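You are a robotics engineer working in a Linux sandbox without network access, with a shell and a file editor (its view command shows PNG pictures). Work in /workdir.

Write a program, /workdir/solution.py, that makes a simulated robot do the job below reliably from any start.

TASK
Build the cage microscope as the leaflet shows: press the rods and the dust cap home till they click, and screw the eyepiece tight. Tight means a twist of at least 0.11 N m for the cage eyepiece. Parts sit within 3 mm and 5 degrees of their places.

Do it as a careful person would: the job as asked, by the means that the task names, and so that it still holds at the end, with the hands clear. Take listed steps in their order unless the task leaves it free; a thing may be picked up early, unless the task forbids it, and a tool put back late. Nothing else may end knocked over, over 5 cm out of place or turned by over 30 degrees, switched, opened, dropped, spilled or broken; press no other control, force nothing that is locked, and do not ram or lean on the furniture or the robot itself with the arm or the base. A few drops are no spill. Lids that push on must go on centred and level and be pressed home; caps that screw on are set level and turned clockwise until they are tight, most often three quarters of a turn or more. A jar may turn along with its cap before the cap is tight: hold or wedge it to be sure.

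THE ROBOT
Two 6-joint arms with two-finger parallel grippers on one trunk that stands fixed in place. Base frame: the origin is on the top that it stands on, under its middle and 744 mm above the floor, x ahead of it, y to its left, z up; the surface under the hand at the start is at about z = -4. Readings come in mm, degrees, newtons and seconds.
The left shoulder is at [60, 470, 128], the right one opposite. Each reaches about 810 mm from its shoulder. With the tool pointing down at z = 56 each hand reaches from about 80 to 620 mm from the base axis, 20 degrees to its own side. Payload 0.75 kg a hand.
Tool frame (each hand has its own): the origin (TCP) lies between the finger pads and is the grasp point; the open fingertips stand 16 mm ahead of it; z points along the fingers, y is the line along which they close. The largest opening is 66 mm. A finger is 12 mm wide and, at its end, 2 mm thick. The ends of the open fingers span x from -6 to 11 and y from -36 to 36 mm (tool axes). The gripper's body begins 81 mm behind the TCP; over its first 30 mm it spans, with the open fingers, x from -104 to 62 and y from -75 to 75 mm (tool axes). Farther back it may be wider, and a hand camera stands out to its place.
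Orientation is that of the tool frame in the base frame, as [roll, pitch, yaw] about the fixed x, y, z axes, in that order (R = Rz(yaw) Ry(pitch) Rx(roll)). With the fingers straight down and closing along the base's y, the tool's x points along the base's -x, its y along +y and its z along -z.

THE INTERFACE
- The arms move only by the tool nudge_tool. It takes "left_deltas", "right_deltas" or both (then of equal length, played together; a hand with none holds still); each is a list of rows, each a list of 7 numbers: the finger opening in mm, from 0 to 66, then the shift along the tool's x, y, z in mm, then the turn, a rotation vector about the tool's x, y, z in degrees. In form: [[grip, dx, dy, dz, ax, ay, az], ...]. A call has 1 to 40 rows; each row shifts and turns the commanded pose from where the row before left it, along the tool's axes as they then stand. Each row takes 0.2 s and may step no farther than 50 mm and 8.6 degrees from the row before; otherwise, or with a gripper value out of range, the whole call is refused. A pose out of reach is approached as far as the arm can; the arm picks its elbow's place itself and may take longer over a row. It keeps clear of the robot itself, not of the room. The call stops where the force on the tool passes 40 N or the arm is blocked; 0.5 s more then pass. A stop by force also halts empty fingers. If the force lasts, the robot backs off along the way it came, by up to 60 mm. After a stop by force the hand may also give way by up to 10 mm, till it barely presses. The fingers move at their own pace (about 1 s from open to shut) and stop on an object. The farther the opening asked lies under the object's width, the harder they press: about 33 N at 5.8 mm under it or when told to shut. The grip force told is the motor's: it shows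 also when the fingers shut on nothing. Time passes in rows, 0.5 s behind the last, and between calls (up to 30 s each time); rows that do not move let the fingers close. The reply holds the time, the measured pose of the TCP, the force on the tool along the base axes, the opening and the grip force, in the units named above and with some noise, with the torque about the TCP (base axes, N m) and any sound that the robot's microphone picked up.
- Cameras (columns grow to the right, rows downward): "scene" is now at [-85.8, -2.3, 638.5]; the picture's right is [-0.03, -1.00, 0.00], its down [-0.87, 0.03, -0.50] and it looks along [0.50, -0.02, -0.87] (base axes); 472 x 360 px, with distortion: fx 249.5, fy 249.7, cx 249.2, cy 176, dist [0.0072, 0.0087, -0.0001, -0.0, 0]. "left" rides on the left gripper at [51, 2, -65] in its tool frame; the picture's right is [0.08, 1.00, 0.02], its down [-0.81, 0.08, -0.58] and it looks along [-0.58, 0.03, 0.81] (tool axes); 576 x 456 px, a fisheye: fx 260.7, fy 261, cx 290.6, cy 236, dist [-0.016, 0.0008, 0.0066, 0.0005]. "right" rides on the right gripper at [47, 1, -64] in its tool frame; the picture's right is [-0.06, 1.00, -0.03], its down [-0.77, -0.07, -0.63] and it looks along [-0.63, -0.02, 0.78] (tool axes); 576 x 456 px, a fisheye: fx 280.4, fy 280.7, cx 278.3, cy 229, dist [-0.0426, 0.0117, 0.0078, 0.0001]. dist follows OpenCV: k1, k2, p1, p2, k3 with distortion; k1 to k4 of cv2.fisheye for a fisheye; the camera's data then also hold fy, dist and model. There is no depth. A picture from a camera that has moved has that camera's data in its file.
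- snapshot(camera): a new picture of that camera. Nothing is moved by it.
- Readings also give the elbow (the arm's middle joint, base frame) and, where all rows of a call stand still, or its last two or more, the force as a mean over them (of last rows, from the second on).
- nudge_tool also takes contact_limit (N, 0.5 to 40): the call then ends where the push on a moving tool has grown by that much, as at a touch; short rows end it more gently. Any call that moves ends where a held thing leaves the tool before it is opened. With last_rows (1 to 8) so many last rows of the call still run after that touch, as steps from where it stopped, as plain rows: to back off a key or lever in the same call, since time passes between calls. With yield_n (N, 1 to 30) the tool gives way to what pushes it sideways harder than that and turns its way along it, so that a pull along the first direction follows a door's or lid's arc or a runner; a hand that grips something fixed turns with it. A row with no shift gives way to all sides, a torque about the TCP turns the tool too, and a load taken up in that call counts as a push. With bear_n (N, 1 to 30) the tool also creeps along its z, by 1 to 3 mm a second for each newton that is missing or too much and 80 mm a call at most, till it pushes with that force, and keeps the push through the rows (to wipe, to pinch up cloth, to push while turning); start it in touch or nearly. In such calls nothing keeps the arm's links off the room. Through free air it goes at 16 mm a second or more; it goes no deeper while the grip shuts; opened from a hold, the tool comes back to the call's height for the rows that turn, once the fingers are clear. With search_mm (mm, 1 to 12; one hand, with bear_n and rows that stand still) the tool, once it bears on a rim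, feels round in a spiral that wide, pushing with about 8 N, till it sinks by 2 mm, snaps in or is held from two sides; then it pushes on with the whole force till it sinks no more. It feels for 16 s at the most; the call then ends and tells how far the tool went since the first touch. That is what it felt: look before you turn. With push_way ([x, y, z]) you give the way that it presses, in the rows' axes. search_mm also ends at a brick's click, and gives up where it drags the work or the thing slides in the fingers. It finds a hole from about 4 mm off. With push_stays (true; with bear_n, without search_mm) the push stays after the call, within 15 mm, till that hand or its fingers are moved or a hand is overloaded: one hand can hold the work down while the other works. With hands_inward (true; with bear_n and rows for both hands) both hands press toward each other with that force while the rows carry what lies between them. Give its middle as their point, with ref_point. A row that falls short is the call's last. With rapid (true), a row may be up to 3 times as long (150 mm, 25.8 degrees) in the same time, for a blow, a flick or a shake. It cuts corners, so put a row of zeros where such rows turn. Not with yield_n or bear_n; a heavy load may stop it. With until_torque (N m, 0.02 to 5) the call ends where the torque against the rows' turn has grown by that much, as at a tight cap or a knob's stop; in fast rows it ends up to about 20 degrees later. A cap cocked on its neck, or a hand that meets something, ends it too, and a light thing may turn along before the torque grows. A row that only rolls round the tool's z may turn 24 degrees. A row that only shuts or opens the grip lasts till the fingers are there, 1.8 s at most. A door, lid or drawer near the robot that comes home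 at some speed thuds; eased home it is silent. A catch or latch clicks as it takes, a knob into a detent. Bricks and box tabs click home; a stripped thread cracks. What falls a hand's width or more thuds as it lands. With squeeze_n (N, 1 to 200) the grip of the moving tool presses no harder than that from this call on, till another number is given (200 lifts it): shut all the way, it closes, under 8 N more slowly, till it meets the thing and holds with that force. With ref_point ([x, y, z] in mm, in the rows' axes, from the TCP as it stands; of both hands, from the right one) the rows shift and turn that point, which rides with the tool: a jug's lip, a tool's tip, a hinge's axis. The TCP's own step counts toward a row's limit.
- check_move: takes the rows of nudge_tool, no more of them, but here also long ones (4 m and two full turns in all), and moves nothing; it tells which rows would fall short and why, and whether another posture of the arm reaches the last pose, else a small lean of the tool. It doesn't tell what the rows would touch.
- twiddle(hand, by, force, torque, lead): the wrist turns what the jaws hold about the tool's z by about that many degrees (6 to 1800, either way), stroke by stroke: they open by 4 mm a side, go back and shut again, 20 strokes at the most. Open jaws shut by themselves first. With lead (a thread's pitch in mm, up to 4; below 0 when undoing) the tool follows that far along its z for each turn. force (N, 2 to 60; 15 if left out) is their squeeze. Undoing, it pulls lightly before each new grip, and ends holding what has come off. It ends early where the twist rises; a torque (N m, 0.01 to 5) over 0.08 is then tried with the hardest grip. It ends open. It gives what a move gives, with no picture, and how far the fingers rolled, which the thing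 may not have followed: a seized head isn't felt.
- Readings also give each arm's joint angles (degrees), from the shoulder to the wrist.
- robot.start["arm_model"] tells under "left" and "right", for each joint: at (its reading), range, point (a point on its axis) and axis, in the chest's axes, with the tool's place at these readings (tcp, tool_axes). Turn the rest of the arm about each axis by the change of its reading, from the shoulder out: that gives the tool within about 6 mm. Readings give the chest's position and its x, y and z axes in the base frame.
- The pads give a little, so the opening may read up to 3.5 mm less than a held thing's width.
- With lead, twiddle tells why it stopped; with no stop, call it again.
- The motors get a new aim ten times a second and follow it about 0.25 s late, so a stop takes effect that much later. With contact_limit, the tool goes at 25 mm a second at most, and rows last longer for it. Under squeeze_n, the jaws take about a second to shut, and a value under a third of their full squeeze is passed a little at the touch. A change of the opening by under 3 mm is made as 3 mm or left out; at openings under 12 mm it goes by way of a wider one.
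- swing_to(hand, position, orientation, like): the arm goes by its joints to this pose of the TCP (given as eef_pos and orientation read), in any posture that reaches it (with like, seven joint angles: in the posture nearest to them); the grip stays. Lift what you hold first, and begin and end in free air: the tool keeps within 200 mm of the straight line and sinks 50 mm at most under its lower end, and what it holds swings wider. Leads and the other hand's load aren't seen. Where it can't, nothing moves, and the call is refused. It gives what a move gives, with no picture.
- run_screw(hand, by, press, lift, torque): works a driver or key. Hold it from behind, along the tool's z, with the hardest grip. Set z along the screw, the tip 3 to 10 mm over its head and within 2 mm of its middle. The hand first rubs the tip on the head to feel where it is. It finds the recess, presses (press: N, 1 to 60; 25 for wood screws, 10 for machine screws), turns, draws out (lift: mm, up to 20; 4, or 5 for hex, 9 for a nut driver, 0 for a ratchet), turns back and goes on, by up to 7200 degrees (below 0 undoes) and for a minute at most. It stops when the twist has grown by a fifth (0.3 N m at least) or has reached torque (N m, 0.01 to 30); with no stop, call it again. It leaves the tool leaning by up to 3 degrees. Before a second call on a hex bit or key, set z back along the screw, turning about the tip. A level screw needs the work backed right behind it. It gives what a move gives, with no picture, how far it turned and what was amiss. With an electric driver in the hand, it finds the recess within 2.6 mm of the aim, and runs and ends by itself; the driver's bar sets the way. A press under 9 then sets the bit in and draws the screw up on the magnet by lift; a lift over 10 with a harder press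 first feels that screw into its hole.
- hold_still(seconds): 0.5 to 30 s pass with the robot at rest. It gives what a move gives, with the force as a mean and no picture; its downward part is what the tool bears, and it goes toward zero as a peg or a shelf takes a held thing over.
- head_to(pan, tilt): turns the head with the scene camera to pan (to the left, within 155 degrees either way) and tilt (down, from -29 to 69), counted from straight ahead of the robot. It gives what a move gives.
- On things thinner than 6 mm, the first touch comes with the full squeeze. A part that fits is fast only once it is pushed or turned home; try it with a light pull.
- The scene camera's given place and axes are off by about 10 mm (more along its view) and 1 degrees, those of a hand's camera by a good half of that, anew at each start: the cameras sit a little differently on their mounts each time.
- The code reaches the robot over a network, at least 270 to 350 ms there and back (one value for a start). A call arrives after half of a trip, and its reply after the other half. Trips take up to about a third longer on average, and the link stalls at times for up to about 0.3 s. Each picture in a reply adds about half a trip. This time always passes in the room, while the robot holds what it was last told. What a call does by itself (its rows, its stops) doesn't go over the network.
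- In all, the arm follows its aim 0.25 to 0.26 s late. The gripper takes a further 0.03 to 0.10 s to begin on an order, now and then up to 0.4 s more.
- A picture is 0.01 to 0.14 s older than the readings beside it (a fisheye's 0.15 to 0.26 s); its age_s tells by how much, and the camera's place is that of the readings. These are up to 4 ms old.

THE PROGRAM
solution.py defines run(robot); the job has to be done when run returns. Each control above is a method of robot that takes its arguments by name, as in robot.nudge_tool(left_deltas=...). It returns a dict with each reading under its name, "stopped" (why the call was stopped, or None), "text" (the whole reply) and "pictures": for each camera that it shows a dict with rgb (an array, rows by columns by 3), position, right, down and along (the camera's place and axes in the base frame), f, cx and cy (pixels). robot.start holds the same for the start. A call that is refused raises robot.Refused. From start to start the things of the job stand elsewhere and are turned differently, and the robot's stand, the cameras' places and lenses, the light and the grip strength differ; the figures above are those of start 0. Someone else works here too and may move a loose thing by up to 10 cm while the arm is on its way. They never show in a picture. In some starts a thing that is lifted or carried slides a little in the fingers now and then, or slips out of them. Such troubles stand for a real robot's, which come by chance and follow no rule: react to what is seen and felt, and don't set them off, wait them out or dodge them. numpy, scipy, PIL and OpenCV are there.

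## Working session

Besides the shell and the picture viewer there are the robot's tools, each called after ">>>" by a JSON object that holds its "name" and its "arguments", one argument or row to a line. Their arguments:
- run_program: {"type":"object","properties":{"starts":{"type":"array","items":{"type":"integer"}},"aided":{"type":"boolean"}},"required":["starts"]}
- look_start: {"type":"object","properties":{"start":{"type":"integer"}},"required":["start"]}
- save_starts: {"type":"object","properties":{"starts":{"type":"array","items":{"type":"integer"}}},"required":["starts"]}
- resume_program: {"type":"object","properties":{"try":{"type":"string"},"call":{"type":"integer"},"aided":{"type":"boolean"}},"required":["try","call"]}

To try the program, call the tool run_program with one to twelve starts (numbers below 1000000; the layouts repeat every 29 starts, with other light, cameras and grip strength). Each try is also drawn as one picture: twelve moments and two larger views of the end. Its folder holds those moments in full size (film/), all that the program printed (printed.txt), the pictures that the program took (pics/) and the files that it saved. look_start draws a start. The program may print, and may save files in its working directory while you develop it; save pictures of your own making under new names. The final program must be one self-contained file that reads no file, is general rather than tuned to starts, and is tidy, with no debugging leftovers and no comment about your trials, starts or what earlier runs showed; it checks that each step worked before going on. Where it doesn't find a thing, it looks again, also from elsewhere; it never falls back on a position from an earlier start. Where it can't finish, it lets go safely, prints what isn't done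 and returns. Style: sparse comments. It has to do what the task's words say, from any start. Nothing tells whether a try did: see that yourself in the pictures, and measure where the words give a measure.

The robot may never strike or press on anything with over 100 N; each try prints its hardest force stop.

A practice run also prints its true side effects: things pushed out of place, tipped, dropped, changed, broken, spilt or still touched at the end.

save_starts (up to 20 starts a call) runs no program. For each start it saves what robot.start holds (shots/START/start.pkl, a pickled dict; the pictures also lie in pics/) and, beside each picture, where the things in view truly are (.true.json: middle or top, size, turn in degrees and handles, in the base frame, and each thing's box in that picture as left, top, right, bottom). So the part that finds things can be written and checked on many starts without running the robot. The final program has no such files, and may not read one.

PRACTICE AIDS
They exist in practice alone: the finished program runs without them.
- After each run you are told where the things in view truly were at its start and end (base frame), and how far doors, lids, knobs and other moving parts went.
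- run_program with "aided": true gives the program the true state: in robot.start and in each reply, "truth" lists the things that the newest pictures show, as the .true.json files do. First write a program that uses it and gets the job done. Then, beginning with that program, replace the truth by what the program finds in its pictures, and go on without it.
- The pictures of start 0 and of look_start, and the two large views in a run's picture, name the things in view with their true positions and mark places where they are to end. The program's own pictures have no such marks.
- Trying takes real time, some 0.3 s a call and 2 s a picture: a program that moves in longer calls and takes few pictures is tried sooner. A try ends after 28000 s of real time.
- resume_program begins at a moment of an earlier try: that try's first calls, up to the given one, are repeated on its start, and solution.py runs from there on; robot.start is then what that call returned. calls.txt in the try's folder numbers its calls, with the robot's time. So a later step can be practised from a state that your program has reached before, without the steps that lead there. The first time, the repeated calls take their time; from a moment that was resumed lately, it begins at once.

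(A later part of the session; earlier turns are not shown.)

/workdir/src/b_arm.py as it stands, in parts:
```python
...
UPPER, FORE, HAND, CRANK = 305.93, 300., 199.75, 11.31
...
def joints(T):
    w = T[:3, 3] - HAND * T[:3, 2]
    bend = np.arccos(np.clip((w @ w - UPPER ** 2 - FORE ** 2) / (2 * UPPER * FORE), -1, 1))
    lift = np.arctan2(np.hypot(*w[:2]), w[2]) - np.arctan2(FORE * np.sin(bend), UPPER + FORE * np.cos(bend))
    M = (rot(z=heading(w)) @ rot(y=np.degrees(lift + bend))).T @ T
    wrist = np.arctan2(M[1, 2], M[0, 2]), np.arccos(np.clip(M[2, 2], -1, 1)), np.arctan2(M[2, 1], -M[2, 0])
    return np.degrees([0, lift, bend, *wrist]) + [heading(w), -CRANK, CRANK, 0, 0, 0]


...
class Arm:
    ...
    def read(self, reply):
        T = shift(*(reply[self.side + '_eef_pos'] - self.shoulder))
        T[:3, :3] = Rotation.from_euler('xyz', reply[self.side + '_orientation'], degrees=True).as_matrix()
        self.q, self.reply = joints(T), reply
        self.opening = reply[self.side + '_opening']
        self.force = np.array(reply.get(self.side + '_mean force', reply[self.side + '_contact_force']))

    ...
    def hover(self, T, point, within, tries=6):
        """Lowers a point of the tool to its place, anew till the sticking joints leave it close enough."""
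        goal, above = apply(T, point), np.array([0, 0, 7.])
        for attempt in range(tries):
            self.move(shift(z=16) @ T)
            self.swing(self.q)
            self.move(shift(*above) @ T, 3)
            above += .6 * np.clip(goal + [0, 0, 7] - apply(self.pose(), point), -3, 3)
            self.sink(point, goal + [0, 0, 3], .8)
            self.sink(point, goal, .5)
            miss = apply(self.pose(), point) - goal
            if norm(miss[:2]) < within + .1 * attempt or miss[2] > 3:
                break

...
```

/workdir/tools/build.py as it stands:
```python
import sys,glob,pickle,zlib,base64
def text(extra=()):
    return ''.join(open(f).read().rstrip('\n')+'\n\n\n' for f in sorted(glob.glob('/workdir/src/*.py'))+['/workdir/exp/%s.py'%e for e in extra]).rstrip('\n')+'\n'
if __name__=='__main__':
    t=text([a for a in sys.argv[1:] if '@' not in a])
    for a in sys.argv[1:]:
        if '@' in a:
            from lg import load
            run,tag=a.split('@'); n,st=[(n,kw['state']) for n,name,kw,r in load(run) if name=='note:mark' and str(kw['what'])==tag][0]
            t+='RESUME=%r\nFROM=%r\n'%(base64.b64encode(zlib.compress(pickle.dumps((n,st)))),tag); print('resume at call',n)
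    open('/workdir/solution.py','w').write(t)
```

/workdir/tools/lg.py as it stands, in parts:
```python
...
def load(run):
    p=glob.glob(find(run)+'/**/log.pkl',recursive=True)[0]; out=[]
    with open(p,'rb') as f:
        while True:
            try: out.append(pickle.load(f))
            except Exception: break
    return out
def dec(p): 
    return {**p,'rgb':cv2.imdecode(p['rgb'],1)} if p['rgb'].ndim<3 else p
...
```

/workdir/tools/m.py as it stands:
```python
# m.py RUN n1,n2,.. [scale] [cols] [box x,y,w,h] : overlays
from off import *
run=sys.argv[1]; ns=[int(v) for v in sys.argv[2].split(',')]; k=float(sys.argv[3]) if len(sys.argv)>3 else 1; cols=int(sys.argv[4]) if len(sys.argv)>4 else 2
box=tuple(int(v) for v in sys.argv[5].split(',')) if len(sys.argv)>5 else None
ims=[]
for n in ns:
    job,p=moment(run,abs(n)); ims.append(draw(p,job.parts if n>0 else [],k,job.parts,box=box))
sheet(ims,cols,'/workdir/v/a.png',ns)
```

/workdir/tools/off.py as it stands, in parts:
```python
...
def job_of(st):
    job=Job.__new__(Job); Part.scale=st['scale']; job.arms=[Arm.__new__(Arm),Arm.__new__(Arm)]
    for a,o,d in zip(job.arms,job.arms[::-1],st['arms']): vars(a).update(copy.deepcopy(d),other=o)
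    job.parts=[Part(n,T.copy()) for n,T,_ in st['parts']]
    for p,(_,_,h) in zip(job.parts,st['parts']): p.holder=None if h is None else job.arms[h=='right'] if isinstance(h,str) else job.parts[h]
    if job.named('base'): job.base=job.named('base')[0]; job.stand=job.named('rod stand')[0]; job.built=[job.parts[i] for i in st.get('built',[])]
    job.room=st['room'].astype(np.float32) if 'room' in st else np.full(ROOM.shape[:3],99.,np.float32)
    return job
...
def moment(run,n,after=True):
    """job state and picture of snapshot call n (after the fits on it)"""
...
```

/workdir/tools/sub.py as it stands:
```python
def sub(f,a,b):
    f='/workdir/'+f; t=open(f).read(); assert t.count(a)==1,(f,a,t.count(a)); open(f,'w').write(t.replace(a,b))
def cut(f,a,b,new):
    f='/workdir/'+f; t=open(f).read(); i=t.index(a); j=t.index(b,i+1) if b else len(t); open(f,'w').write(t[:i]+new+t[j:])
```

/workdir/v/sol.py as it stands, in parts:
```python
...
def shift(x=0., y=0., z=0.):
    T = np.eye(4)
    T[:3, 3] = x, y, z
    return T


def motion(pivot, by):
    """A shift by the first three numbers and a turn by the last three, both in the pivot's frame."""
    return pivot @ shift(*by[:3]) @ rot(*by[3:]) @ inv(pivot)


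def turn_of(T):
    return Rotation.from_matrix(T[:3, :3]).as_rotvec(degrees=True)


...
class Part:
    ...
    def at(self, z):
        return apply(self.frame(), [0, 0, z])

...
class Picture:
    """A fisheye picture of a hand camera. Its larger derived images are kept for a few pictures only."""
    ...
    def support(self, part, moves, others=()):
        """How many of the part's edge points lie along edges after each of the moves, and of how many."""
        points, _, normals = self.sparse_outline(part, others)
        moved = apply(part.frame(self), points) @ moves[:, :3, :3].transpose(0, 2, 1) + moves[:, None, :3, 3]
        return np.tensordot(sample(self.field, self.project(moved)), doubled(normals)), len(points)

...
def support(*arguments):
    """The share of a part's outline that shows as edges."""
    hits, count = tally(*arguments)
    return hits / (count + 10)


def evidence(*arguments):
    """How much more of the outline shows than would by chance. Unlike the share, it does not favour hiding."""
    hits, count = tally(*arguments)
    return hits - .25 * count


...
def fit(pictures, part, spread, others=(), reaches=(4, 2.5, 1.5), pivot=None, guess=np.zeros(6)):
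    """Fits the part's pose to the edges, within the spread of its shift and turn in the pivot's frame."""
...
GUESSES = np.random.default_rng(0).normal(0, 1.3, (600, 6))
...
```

```bash
cd /workdir/tools; for s in 11 14 15 18 22 25 20; do echo $s $(ls ../runs/029_start$s/pics | grep -c png) $(tail -1 ../runs/029_start$s/dev.txt | cut -c1-30) $(stat -c %y ../runs/029_start$s/dev.txt | cut -c12-19) $(cat ../runs/029_start$s/printed.txt | tail -2); done; tail -3 /tmp/mon.txt; df -h /workdir | tail -1; dmesg 2>/dev/null | tail -3; cat > h11.py <<'EOF'
# h11.py RUN from to name : distinct true places of the named things
from lg import *
import sys
run,a,b,name=sys.argv[1],int(sys.argv[2]),int(sys.argv[3]),sys.argv[4]; seen={}; sn=[]
for n,nm,kw,r in load('/workdir/runs/'+run):
    if a<=n<=b and 'truth' in r:
        if nm=='snapshot': sn.append(n)
        for t in r['truth']:
            if name in t['name']: seen.setdefault((tuple(t['centre']),t['tilt']),[]).append(n)
print(run,[(k,v[0],v[-1]) for k,v in seen.items()][-int(sys.argv[5]) if len(sys.argv)>5 else -4:],'snaps',sn[:12])
EOF
python3 h11.py 029_start11 470 900 "target"; python3 h11.py 029_start15 800 1200 "objective"; python3 h11.py 029_start22 865 1300 eyepiece; python3 h11.py 029_start25 324 700 "cage plate"; c(){ awk -F'[][]' "\$2>=$2 && \$2<=$3" ../runs/$1/dev.txt | cut -c1-${4:-150}; }; c 029_start24 255 320 130| grep -v "fit rod held" | tail -32; c 029_start15 85 94 | tail -5; c 029_start19 185 198 | tail -4
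```

```text
11 276 [1479] TROUBLE the target cell 19:44:57
14 156 [1238] END 14 real 2598 19:25:14 The microscope is built.
15 254 [1448] fit objective 0.64 [-0 19:45:00
18 204 [1464] END 14 real 3693 19:43:29 The microscope is built.
22 249 [1616] tumbled eyepiece [159 19:45:45
25 193 [963] tumbled plate [944, 96 19:47:25
20 201 [1419] END 14 real 2856 19:29:57 The microscope is built.
19:50:56 Mem: 3984 342 3659 13 214 3642 0.05 1.23 3.14 1/128 23519 14068
19:51:26 Mem: 3984 344 3657 13 213 3640 0.03 1.11 3.03 2/128 23528 14072
19:51:57 Mem: 3984 351 3663 13 187 3633 0.02 1.01 2.94 1/128 23576 14096
/dev/vda        252G  6.4G   75G   8% /
029_start11 [(((254.0, -25.0, 192.0), 0), 470, 470), (((-55.0, -94.0, 15.0), 151), 471, 471), (((-1025.0, 160.0, -731.0), 0), 472, 900)] snaps [477, 484, 487, 494, 501, 505, 513, 516, 523, 531, 534, 540]
029_start15 [(((146.0, -38.0, 100.0), 27), 816, 816), (((147.0, -37.0, 95.0), 27), 817, 817), (((147.0, -37.0, 90.0), 27), 818, 818), (((147.0, -35.0, 89.0), 28), 819, 1200)] snaps [829, 834, 837, 840, 845, 848, 855, 859, 865, 872, 878, 885]
029_start22 [(((207.0, -117.0, 216.0), 72), 865, 865), (((-37.0, -144.0, 32.0), 50), 866, 866), (((-63.0, -104.0, 12.0), 90), 867, 1300)] snaps [876, 883, 886, 893, 900, 908, 915, 918, 924, 927, 934, 941]
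029_start25 [(((285.0, -168.0, 183.0), 11), 324, 324), (((483.0, -82.0, 6.0), 0), 324, 325), (((302.0, -203.0, 6.0), 180), 325, 325)] snaps [331, 337, 342, 348, 356, 359, 362, 369, 376, 383, 387, 395]
[257] fit base  0.81 [ 0.67  0.13 -1.  ] [0.   0.   0.15]
[257] fit rod  0.57 [-0.13 -0.08  0.87] [-0.24 -0.08 -0.  ]
[257] done rod [-20.09  20.13  10.91] True ([251.0, -28.0, 62.0], -133.0, 0) ([272.0, -11.0, 2.0], -94.0, 0)
[257] ==== mark 3 real 848
[257] take rod left cost 0.42 lean 0 [-53.  14.  92.  -4.  75. -47.] [-64.  42.  45.  -3.  92. 136.] to [299. -25.   9.]
[262] fit rod  0.5 [-0.01  0.79 -0.09] [ 0.25 -0.   -0.  ]
[267] hover [-0.85  0.83 -0.09] [-0.15 -0.05  0.04] 5
[268] fit rod  0.72 [ 0.06 -0.68 -0.14] [-0.27  0.12  0.  ]
[270] opening 4.4 width 5.76
[276] fit base  0.81 [-1.78  3.91 -3.87] [0.86 0.2  0.07]
[281] hover [0.22 0.23 2.97] [-0.13 -0.06 -0.13] 5
[282]   sink rod [-21.1  -21.14  29.65] ([290.0, -29.0, 76.0], 90.0, 1) [ 2.1 -2.3  3.8]
[283]   move rod [-19.54 -20.31  44.84] ([290.0, -28.0, 95.0], 90.0, 1) [-3.9  9.9 -3.6]
[284]   move rod [-17.39 -33.1   29.41] ([302.0, -28.0, 78.0], 90.0, 4) [-1.1  1.7  1.5]
[285] fit base  0.88 [ 1.84 -2.96  3.42] [-0.07 -0.05 -0.17]
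[295] hover [ 0.42 -0.06  2.21] [-0.18 -0.09 -0.08] 10
[296]   sink rod [-18.59 -18.99  17.74] ([292.0, -33.0, 78.0], 89.0, 0) [  5.8 -11.3   1.7]
[297]   move rod [-20.04 -21.26  15.19] ([293.0, -33.0, 76.0], 87.0, 1) [-4.2  8.6  5.4]
[298]   bear rod [-20.15 -22.16  12.07] ([293.0, -33.0, 76.0], 86.0, 1) [-3.3  7.7  7. ]
[299]   bear rod [-21.11 -23.08  11.34] ([293.0, -34.0, 76.0], 85.0, 1) [ 2.1 -2.6 13.3]
[300]   bear rod [-18.53 -20.59   5.44] ([293.0, -33.0, 76.0], 85.0, 1) [-1.5  4.5 11. ]
[316] hover [ 0.32 -0.47 -0.26] [-0.11 -0.06 -0.09] 5
[317]   sink [3.8 5.7 0.8]
[318]   bear [3.7 5.7 0.7]
[319]   move [-3.5 -6.3 -1.9]
[319] TROUBLE the rod is not fast < run carry_out build_in
[88] fit lamp  0.91 [0.75 0.63 0.72] [ 0.  0. -0.]
[93] hover [1.22 3.8  3.28] [ 0.59 -0.42  0.5 ] 5
[94] fit lamp  0.83 [-0.66 -0.01  0.64] [0. 0. 0.]
[94] fit lamp  0.83 [-0.66 -0.    0.63] [0. 0. 0.]
[94] TROUBLE the fingers are not at the lamp < carry_out build_in fetch take
[187] fit rod  0.54 [-0.05  0.28 -0.01] [-2.52 -0.37  0.  ]
[197] hover [ 0.19  0.44 -5.58] [-0.13 -0.14  0.22] 10
[198] fit rod  0.66 [ 0.06 -0.51 -0.3 ] [2.73 0.11 0.  ]
[198] TROUBLE the fingers are not at the rod < carry_out build_in fetch take
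```

```bash
cd /workdir/tools; grep -E "^19:4[3-8]" /tmp/mon.txt | cut -c1-70 | sed -n '1~2p'; cat > h12.py <<'EOF'
from off import *
run,a,b=sys.argv[1],int(sys.argv[2]),int(sys.argv[3])
for n,nm,kw,r in load('/workdir/runs/'+run):
    if a<=n<=b and 'left_opening' in r:
        h=kw.get('hand') or ('left' if 'left_deltas' in kw else 'right'); D=np.array(kw.get(h+'_deltas',[[0]*7]))
        print(n,nm[:5],len(D),D[:,1:].sum(0).round(1) if nm[0]=='n' else np.round(kw['position']),r['time_s'],r[h+'_eef_pos'],r[h+'_orientation'],r[h+'_contact_force'],{k:v for k,v in r.items() if not k.startswith(('left','right','chest','head','time','text','pictures','truth','stopped')) or 'short' in k})
EOF
python3 h12.py 029_start24 279 287; python3 h12.py 029_start19 188 197; python3 h12.py 029_start15 89 93; grep -E "^\[(276|285)\]" ../runs/029_start24/dev.txt | cut -c1-80
```

```text
19:43:26 Mem: 3984 1369 2206 13 657 2615 3.23 3.51 4.61 3/152 23256 25
19:44:26 Mem: 3984 1080 2482 13 669 2904 2.17 3.18 4.42 2/149 23288 25
19:45:26 Mem: 3984 684 2929 13 618 3299 2.38 3.03 4.29 4/138 23310 197
19:46:26 Mem: 3984 527 3152 13 552 3456 1.77 2.76 4.12 3/133 23330 197
19:47:26 Mem: 3984 370 3446 13 415 3614 1.28 2.44 3.92 1/130 23350 144
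19:48:26 Mem: 3984 383 3400 13 449 3601 0.60 2.05 3.69 2/129 23473 140
279 nudge 4 [ 1.2 -4.2  1.5 -0.6  0.4 -0.2] 651.4 [284.9, -26.6, 140.1] [178.0, 2.3, -21.1] [5.8, -12.1, 2.4] {}
280 nudge 3 [-1.   0.7  2.2  0.  -0.  -0. ] 652.9 [284.7, -26.0, 137.9] [178.0, 2.2, -21.0] [5.6, -11.5, 2.8] {}
281 nudge 3 [ 0. -0.  3. -0.  0.  0.] 654.4 [284.6, -25.7, 137.9] [177.8, 2.1, -21.0] [5.4, -11.3, 3.7] {}
282 nudge 8 [ 0.1 -0.6  9.9  0.  -0.  -0. ] 656.9 [284.5, -25.6, 137.8] [177.2, 1.4, -20.9] [2.1, -2.3, 3.8] {}
283 nudge 6 [  0.3   3.8 -18.1   0.6  -0.6   0.1] 659.0 [284.6, -25.8, 157.3] [177.8, 1.9, -21.2] [-3.9, 9.9, -3.6] {}
284 nudge 5 [18.  -4.7 14.7  2.3 -2.4  0.7] 661.0 [301.0, -30.8, 142.3] [-179.9, 4.2, -21.5] [-1.1, 1.7, 1.5] {}
286 nudge 4 [-19.1   8.4 -34.1  -3.6   3.2   0.1] 664.4 [286.1, -31.8, 162.3] [177.5, 2.2, -21.6] [5.9, -12.2, 3.5] {}
287 swing 1 [286. -32. 178.] 665.5 [285.9, -31.2, 163.0] [177.6, 2.2, -21.6] [-3.3, 5.9, -3.3] {}
188 nudge 5 [-4.2 -7.1 53.9 -3.5 -0.9 -0.4] 423.9 [336.5, 16.6, 134.3] [177.4, -1.7, 12.0] [0.6, 0.4, 2.3] {}
189 swing 1 [337.  17. 150.] 424.9 [337.0, 16.0, 133.5] [177.1, -1.7, 11.9] [-3.6, -5.9, -3.0] {}
190 nudge 4 [1.  3.4 2.5 0.3 0.2 0.6] 426.6 [336.8, 16.1, 124.8] [177.2, -1.7, 12.0] [7.8, 14.5, 2.3] {}
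191 nudge 3 [-0.5  0.5  2.4  0.   0.  -0. ] 428.0 [337.2, 14.4, 122.3] [177.2, -1.7, 12.0] [7.7, 13.5, 1.4] {}
192 nudge 6 [-4.2 -3.7  2.7 -0.  -0.  -0. ] 430.0 [336.6, 13.6, 121.5] [177.2, -1.7, 11.4] [3.3, 3.0, -0.6] {}
193 nudge 3 [ 2.8 -0.5 -3.1 -0.7 -0.5 -0.8] 431.4 [337.6, 15.6, 136.4] [177.3, -1.7, 11.5] [-3.6, -8.2, -1.6] {}
194 swing 1 [338.  16. 153.] 432.5 [338.1, 16.8, 137.5] [177.6, -1.9, 11.5] [4.2, 6.6, 1.6] {}
195 nudge 5 [-2.2  0.8  3.5  0.3  0.3 -0.7] 434.3 [336.6, 12.6, 127.4] [176.9, -1.7, 11.7] [-1.2, -2.1, -3.4] {}
196 nudge 6 [-1.2 -3.5  4.9 -0.  -0.  -0. ] 436.3 [336.7, 16.7, 127.3] [177.7, -2.3, 11.9] [4.0, 6.2, 1.3] {}
197 nudge 8 [ 3.2  4.   8.2  0.   0.  -0. ] 438.7 [337.0, 15.6, 113.8] [177.1, -1.8, 12.2] [4.1, 10.9, 0.3] {}
89 nudge 5 [ 6.3  1.3 48.3  0.4  0.  -0. ] 235.7 [495.9, -57.6, 44.5] [-177.5, 42.8, -177.1] [-4.8, -6.8, 1.1] {}
90 swing 1 [499. -54.  62.] 236.7 [496.6, -57.5, 44.9] [-177.3, 42.9, -177.0] [-0.3, 0.3, -0.9] {}
91 nudge 5 [10.2  5.7  8.6  0.1  0.1 -0.4] 238.6 [496.0, -55.1, 35.3] [-177.1, 42.7, -177.0] [-4.3, -7.5, 1.8] {}
92 nudge 4 [ 1.9 -1.2  2.7  0.  -0.  -0. ] 240.2 [496.3, -53.9, 34.6] [-177.4, 42.9, -177.0] [-2.2, -2.5, 2.1] {}
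93 nudge 6 [ 1.9 -3.2  5.9  0.   0.  -0. ] 242.2 [496.8, -52.2, 32.3] [-177.9, 43.2, -176.9] [1.4, 1.9, 1.9] {}
[276] fit rod held 0.62 [-0.23 -0.67 -0.24] [-0.24  0.08  0.01]
[276] fit rod held 0.62 [-0.24 -0.63 -0.81] [-0.23  0.07  0.01]
[276] fit rod held 0.65 [-0.04 -0.09 -0.31] [-0.05  0.02  0.  ]
[276] fit rod held 0.66 [-0.05 -0.08 -0.48] [-0.04  0.01  0.  ]
[276] fit base  0.81 [-1.78  3.91 -3.87] [0.86 0.2  0.07]
[285] fit rod held 0.55 [-0.07 -0.1  -0.84] [-0.15  0.05  0.01]
[285] fit rod held 0.54 [-0.08 -0.08 -1.07] [-0.15  0.05  0.01]
[285] fit rod held 0.56 [ 0.02  0.09 -0.13] [ 0.04 -0.01 -0.  ]
[285] fit rod held 0.56 [ 0.02  0.1  -0.21] [ 0.05 -0.02 -0.  ]
[285] fit base  0.88 [ 1.84 -2.96  3.42] [-0.07 -0.05 -0.17]
```

```bash
cd /workdir/tools; python3 m.py /workdir/runs/029_start25 342,348,356,359,362,369 .8 3; grep -E "^\[3[2-6][0-9]\]" ../runs/029_start25/dev.txt | cut -c1-90 | head -14
```

```text
[320] fit plate  0.91 [ 0.04  0.36 -0.02] [0.   0.   0.01]
[320] fit plate  0.91 [ 0.04  0.36 -0.02] [0.   0.   0.01]
[322] opening 53.3 width 54.05
[324] DROPPING [('plate', array([  -0.03, -142.83,  177.06]), ([285.0, -168.0, 183.0], 130
[325]    ! nudge_tool {'heard': 'thud'}
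[326] TROUBLE let go on purpose < carry_out build_in insert go travel
[337] fit base  0.8 [-0.42  0.14  0.27] [0.   0.   0.14]
[348] fit plate  0.01 [-1.8  -2.52 -0.06] [-0.    0.   -2.94]
[362]   tumbled plate [342, 359, 362, 348] 0.3 [ 164. -292.    6.] 0
[362]   tumbled plate [342, 359, 356, 362] 0 [ 303. -204.    6.] 1
[362]   tumbled plate [359, 348, 362, 342] 0.39 [ 140. -391.    6.] 0
[362]   tumbled plate [348, 359, 342, 356] 0.23 [ 55. -27.  27.] 90
[362]   tumbled plate [356, 348, 342, 359] 0.3 [ 524. -332.    6.] 0
[362]   tumbled plate [342, 359, 356, 362] 0.23 [ 187. -283.   27.] 90
```

View /workdir/v/a.png

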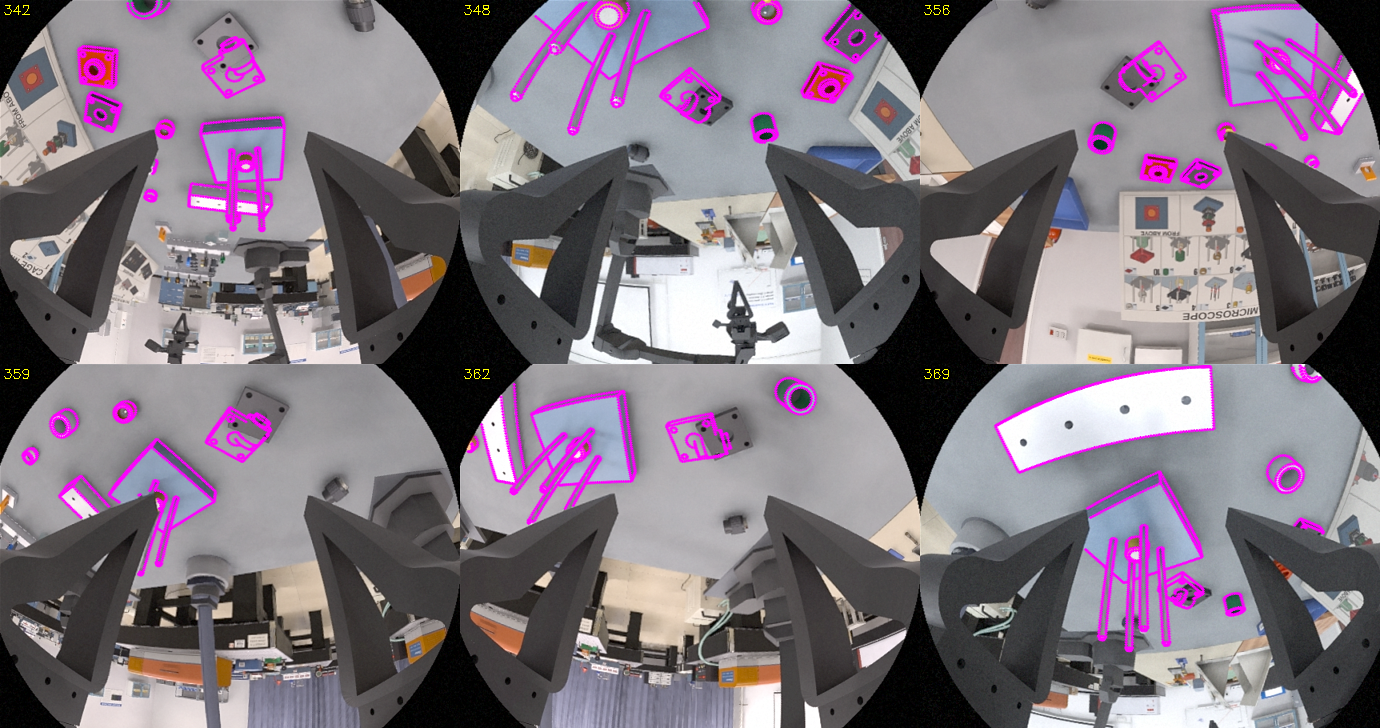

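```bash
cd /workdir/tools; python3 - <<'EOF'
from lg import *
for s in (11,15,22,25,18):
    L=[(n,nm,r['time_s']) for n,nm,kw,r in load(f'/workdir/runs/029_start{s}') if 'time_s' in r]; print(s,L[-1],open(f'/workdir/runs/029_start{s}/dev.txt').read().count('tumbled'))
EOF
cat > /tmp/ed.py <<'EOF'
from sub import *
f='src/b_arm.py'
sub(f,"(2 * UPPER * FORE), -1, 1))","(2 * UPPER * FORE), -1, .997))")
sub(f,"            if norm(miss[:2]) < within + .1 * attempt or miss[2] > 3:","            if norm(miss * [1, 1, .2]) < within + .1 * attempt or attempt and miss[2] > 4:")
EOF
python3 - < /tmp/ed.py; cat > h13.py <<'EOF'
# base fits of the first looks
from off import *
C=pickle.load(open('/workdir/v/looks.pkl','rb')); R=[]
def go(job,p,tag):
    b=job.base; L=b.local; res=[]; piv=shift(*b.at(24)); sp=[1.2, 1.2, .7, .2, .2, .7]
    sc=support([p], b, job.parts, np.array([motion(piv, x * sp) for x in GUESSES]))
    for g in (np.zeros(6), *GUESSES[np.argsort(-sc)[:4]]):
        b.local=L; s=fit([p],b,sp,job.parts,(3,2,1.5),piv,g); res.append([evidence([p],b,job.parts)[0],s,*(b.at(24)-piv[:3,3]),*turn_of(b.local@inv(L))])
    res=np.array(res); best=res[res[:,0].argmax()]; R.append(best)
    if abs(best[4])>2.2: print(tag,best,res[res[:,1].argmax()][:5])
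job,p=moment('/workdir/runs/029_start24',276,False); go(job,p,'x')
for run,n,k,st,cam,pic in C:
    if any(p[0]=='rod' and p[2]==cam for p in st['parts']): job=job_of(st); go(job,Picture(job.arms[cam=='right'],dec(pic)),(run,n))
print(np.std(R,0),np.mean(R,0))
EOF
python3 h13.py; python3 m.py /workdir/runs/029_start24 276,285 2.2 2 130,0,330,280
```

```text
11 (1485, 'swing_to', 3916.1) 157
15 (1451, 'swing_to', 3565.3) 119
22 (1615, 'swing_to', 3811.2) 126
25 (962, 'swing_to', 2624.9) 118
18 (1464, 'swing_to', 3458.1) 70
x [153.05   0.81  -1.69   3.57  -3.87   0.83   0.19   0.07] [153.05   0.81  -1.69   3.57  -3.87]
[43.11  0.05  0.56  0.8   0.72  0.2   0.17  0.18] [194.16   0.87  -0.07  -0.09  -0.07  -0.03   0.    -0.01]
```

View /workdir/v/a.png

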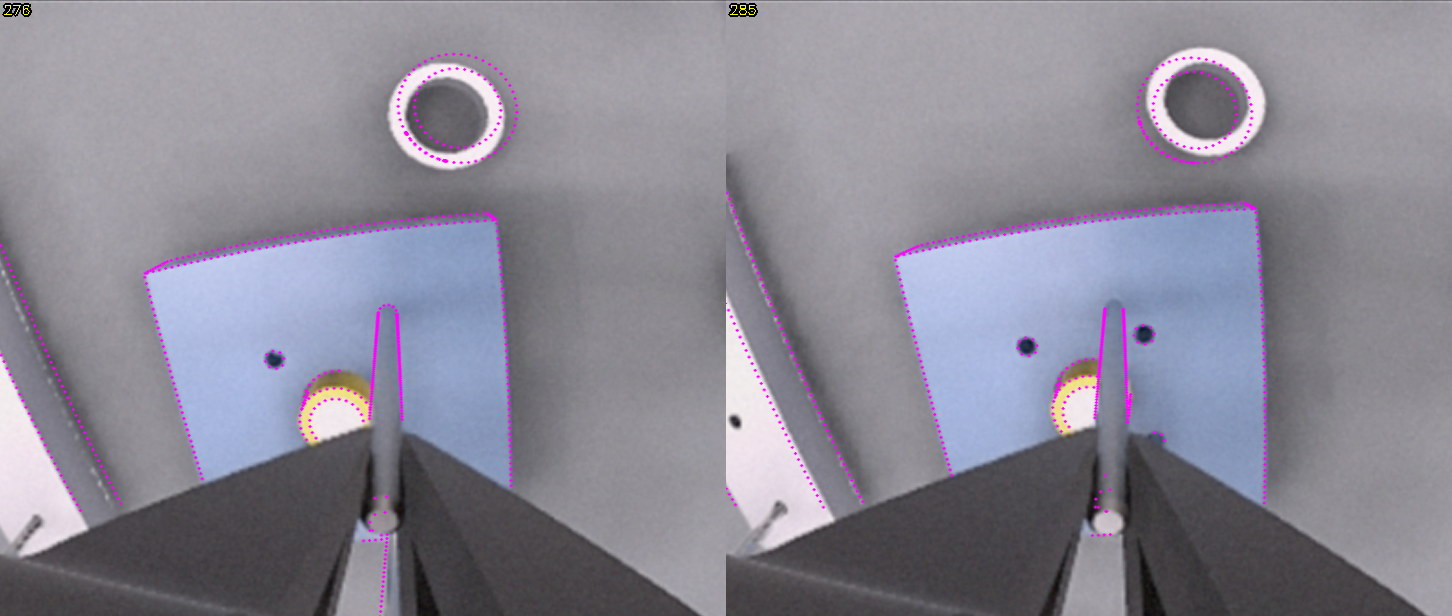

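```bash
cd /workdir/tools; c(){ awk -F'[][]' "\$2>=$2 && \$2<=$3" ../runs/$1/dev.txt | cut -c1-${4:-150}; }; c 029_start15 747 822 125 | grep -vE "fit base|glide" | awk '{k=$1$2$3; if(k!=p) print; p=k}' | head -32; c 029_start18 868 920 125 | grep -vE "fit base|glide" | head -18
```

```text
[747]   tumbled objective [738, 741, 747] 0.75 [343. 194.  10.] 180
[747] take objective left cost 13.66 lean 135 [-22.  27. 112. -53.  63. -47.] [-75.  59.  45.  46.  71. -90.] to [340. -90.  
[755] fit objective  0.77 [ 0.04 -0.38  0.47] [-0. -0. -0.]
[760] hover [-1.    0.27  1.  ] [ 0.12  0.33 -0.24] 5
[761] fit objective  0.88 [0.14 0.24 0.44] [-0.  0. -0.]
[763] opening 25.2 width 26.62
[768] fit objective held 0.7 [ 0.63 -0.01 -0.16] [0.   0.75 0.44]
[769]    ! nudge_tool {'the left forearm leant on something, up to 18 N': ''}
[770]    ! swing_to {'the left forearm leant on something, up to 18 N': ''}
[771]    ! nudge_tool {'the left forearm leant on something, up to 5 N': ''}
[772]    ! nudge_tool {'the left forearm leant on something, up to 4 N': ''}
[772] take objective right cost 9.1 lean -61 [  44.   47.   61.   18.   95. -139.] [ 54.  23. 107.  65.  73.  53.] to [152. -
[780] fit objective  0.44 [-3.92 -0.54  0.07] [0.   0.   0.26]
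[785] hover [0.09 0.7  0.12] [-0.11  0.11 -0.06] 5
[786] fit objective  0.53 [ 0.62  1.11 -1.29] [ 0.    0.   -1.97]
[788] opening 25.2 width 26.62
[794] fit objective held 0.49 [-1.    1.03 -2.17] [-0.19 -0.02  0.  ]
[795]   move objective [ -0.67  -0.06 141.07] ([147.0, -36.0, 156.0], 83.0, 29) [ 4.7  5.  -0.5]
[796]   move objective [ -1.01  -1.07 100.24] ([147.0, -37.0, 113.0], 83.0, 29) [1.1 0.9 2.3]
[797] fit objective held 0.59 [0.08 0.27 0.06] [1.53 0.01 0.02]
[817] hover [-0.38 -0.24 -0.97] [-0.32  0.02  0.3 ] 20
[818]   sink objective [-0.62 -0.78 80.4 ] ([147.0, -37.0, 90.0], 84.0, 27) [1.5 1.1 2.6]
[819]   move objective [-0.38  1.16 79.85] ([147.0, -35.0, 89.0], 83.0, 28) [0.5 1.1 6.2]
[868]   tumbled objective [855, 861, 868] 0.53 [226.  36.  12.] 90
[868] take objective left cost 22.77 lean 54 [-83.  40.  78.  29.  81.  56.] [-35.  18. 109. -63.  72. 124.] to [270. 111.  7
[875] fit objective  0.43 [-0.13  0.36 -0.32] [ 0.   0.  -0.1]
[875] fit objective  0.42 [-0.18  0.38 -0.08] [-0.    0.   -0.19]
[880] hover [ 0.03  0.71 -0.42] [ 0.41  0.17 -0.3 ] 5
[881] fit objective  0.59 [ 0.06 -0.12  0.  ] [-0.    0.   -0.78]
[881] fit objective  0.59 [ 0.06 -0.12 -0.01] [-0.   -0.   -0.78]
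[883] opening 22.4 width 23.92
[888] fit objective held 0.59 [ 0.67  0.69 -0.09] [ 0.03 -0.82 -0.  ]
[888] fit objective held 0.6 [ 0.64  0.7  -0.08] [ 0.04 -0.75 -0.  ]
[888] fit objective held 0.64 [1.59 1.79 1.24] [-4.36  2.95  0.05]
[889]   move objective [  1.92   0.04 152.86] ([265.0, 106.0, 150.0], -50.0, 5) [ 1.1 -0.2 -3.3]
[890]   move objective [  1.84  -0.48 101.37] ([265.0, 105.0, 101.0], -49.0, 5) [ 0.1 -0.3  1.2]
[891] fit objective held 0.46 [-1.06 -1.23 -1.16] [ 3.11 -2.24 -0.01]
[891] fit objective held 0.42 [-1.   -1.45 -0.99] [ 2.   -2.   -0.03]
[891] fit objective held 0.47 [-1.56 -1.91 -1.37] [ 3.22 -2.4  -0.07]
[906] hover [ 0.07 -0.58  0.4 ] [0.22 0.36 0.15] 15
[907]   sink objective [ 1.09 -0.82 83.95] ([265.0, 106.0, 86.0], -49.0, 1) [1.9 1.8 6. ]
```

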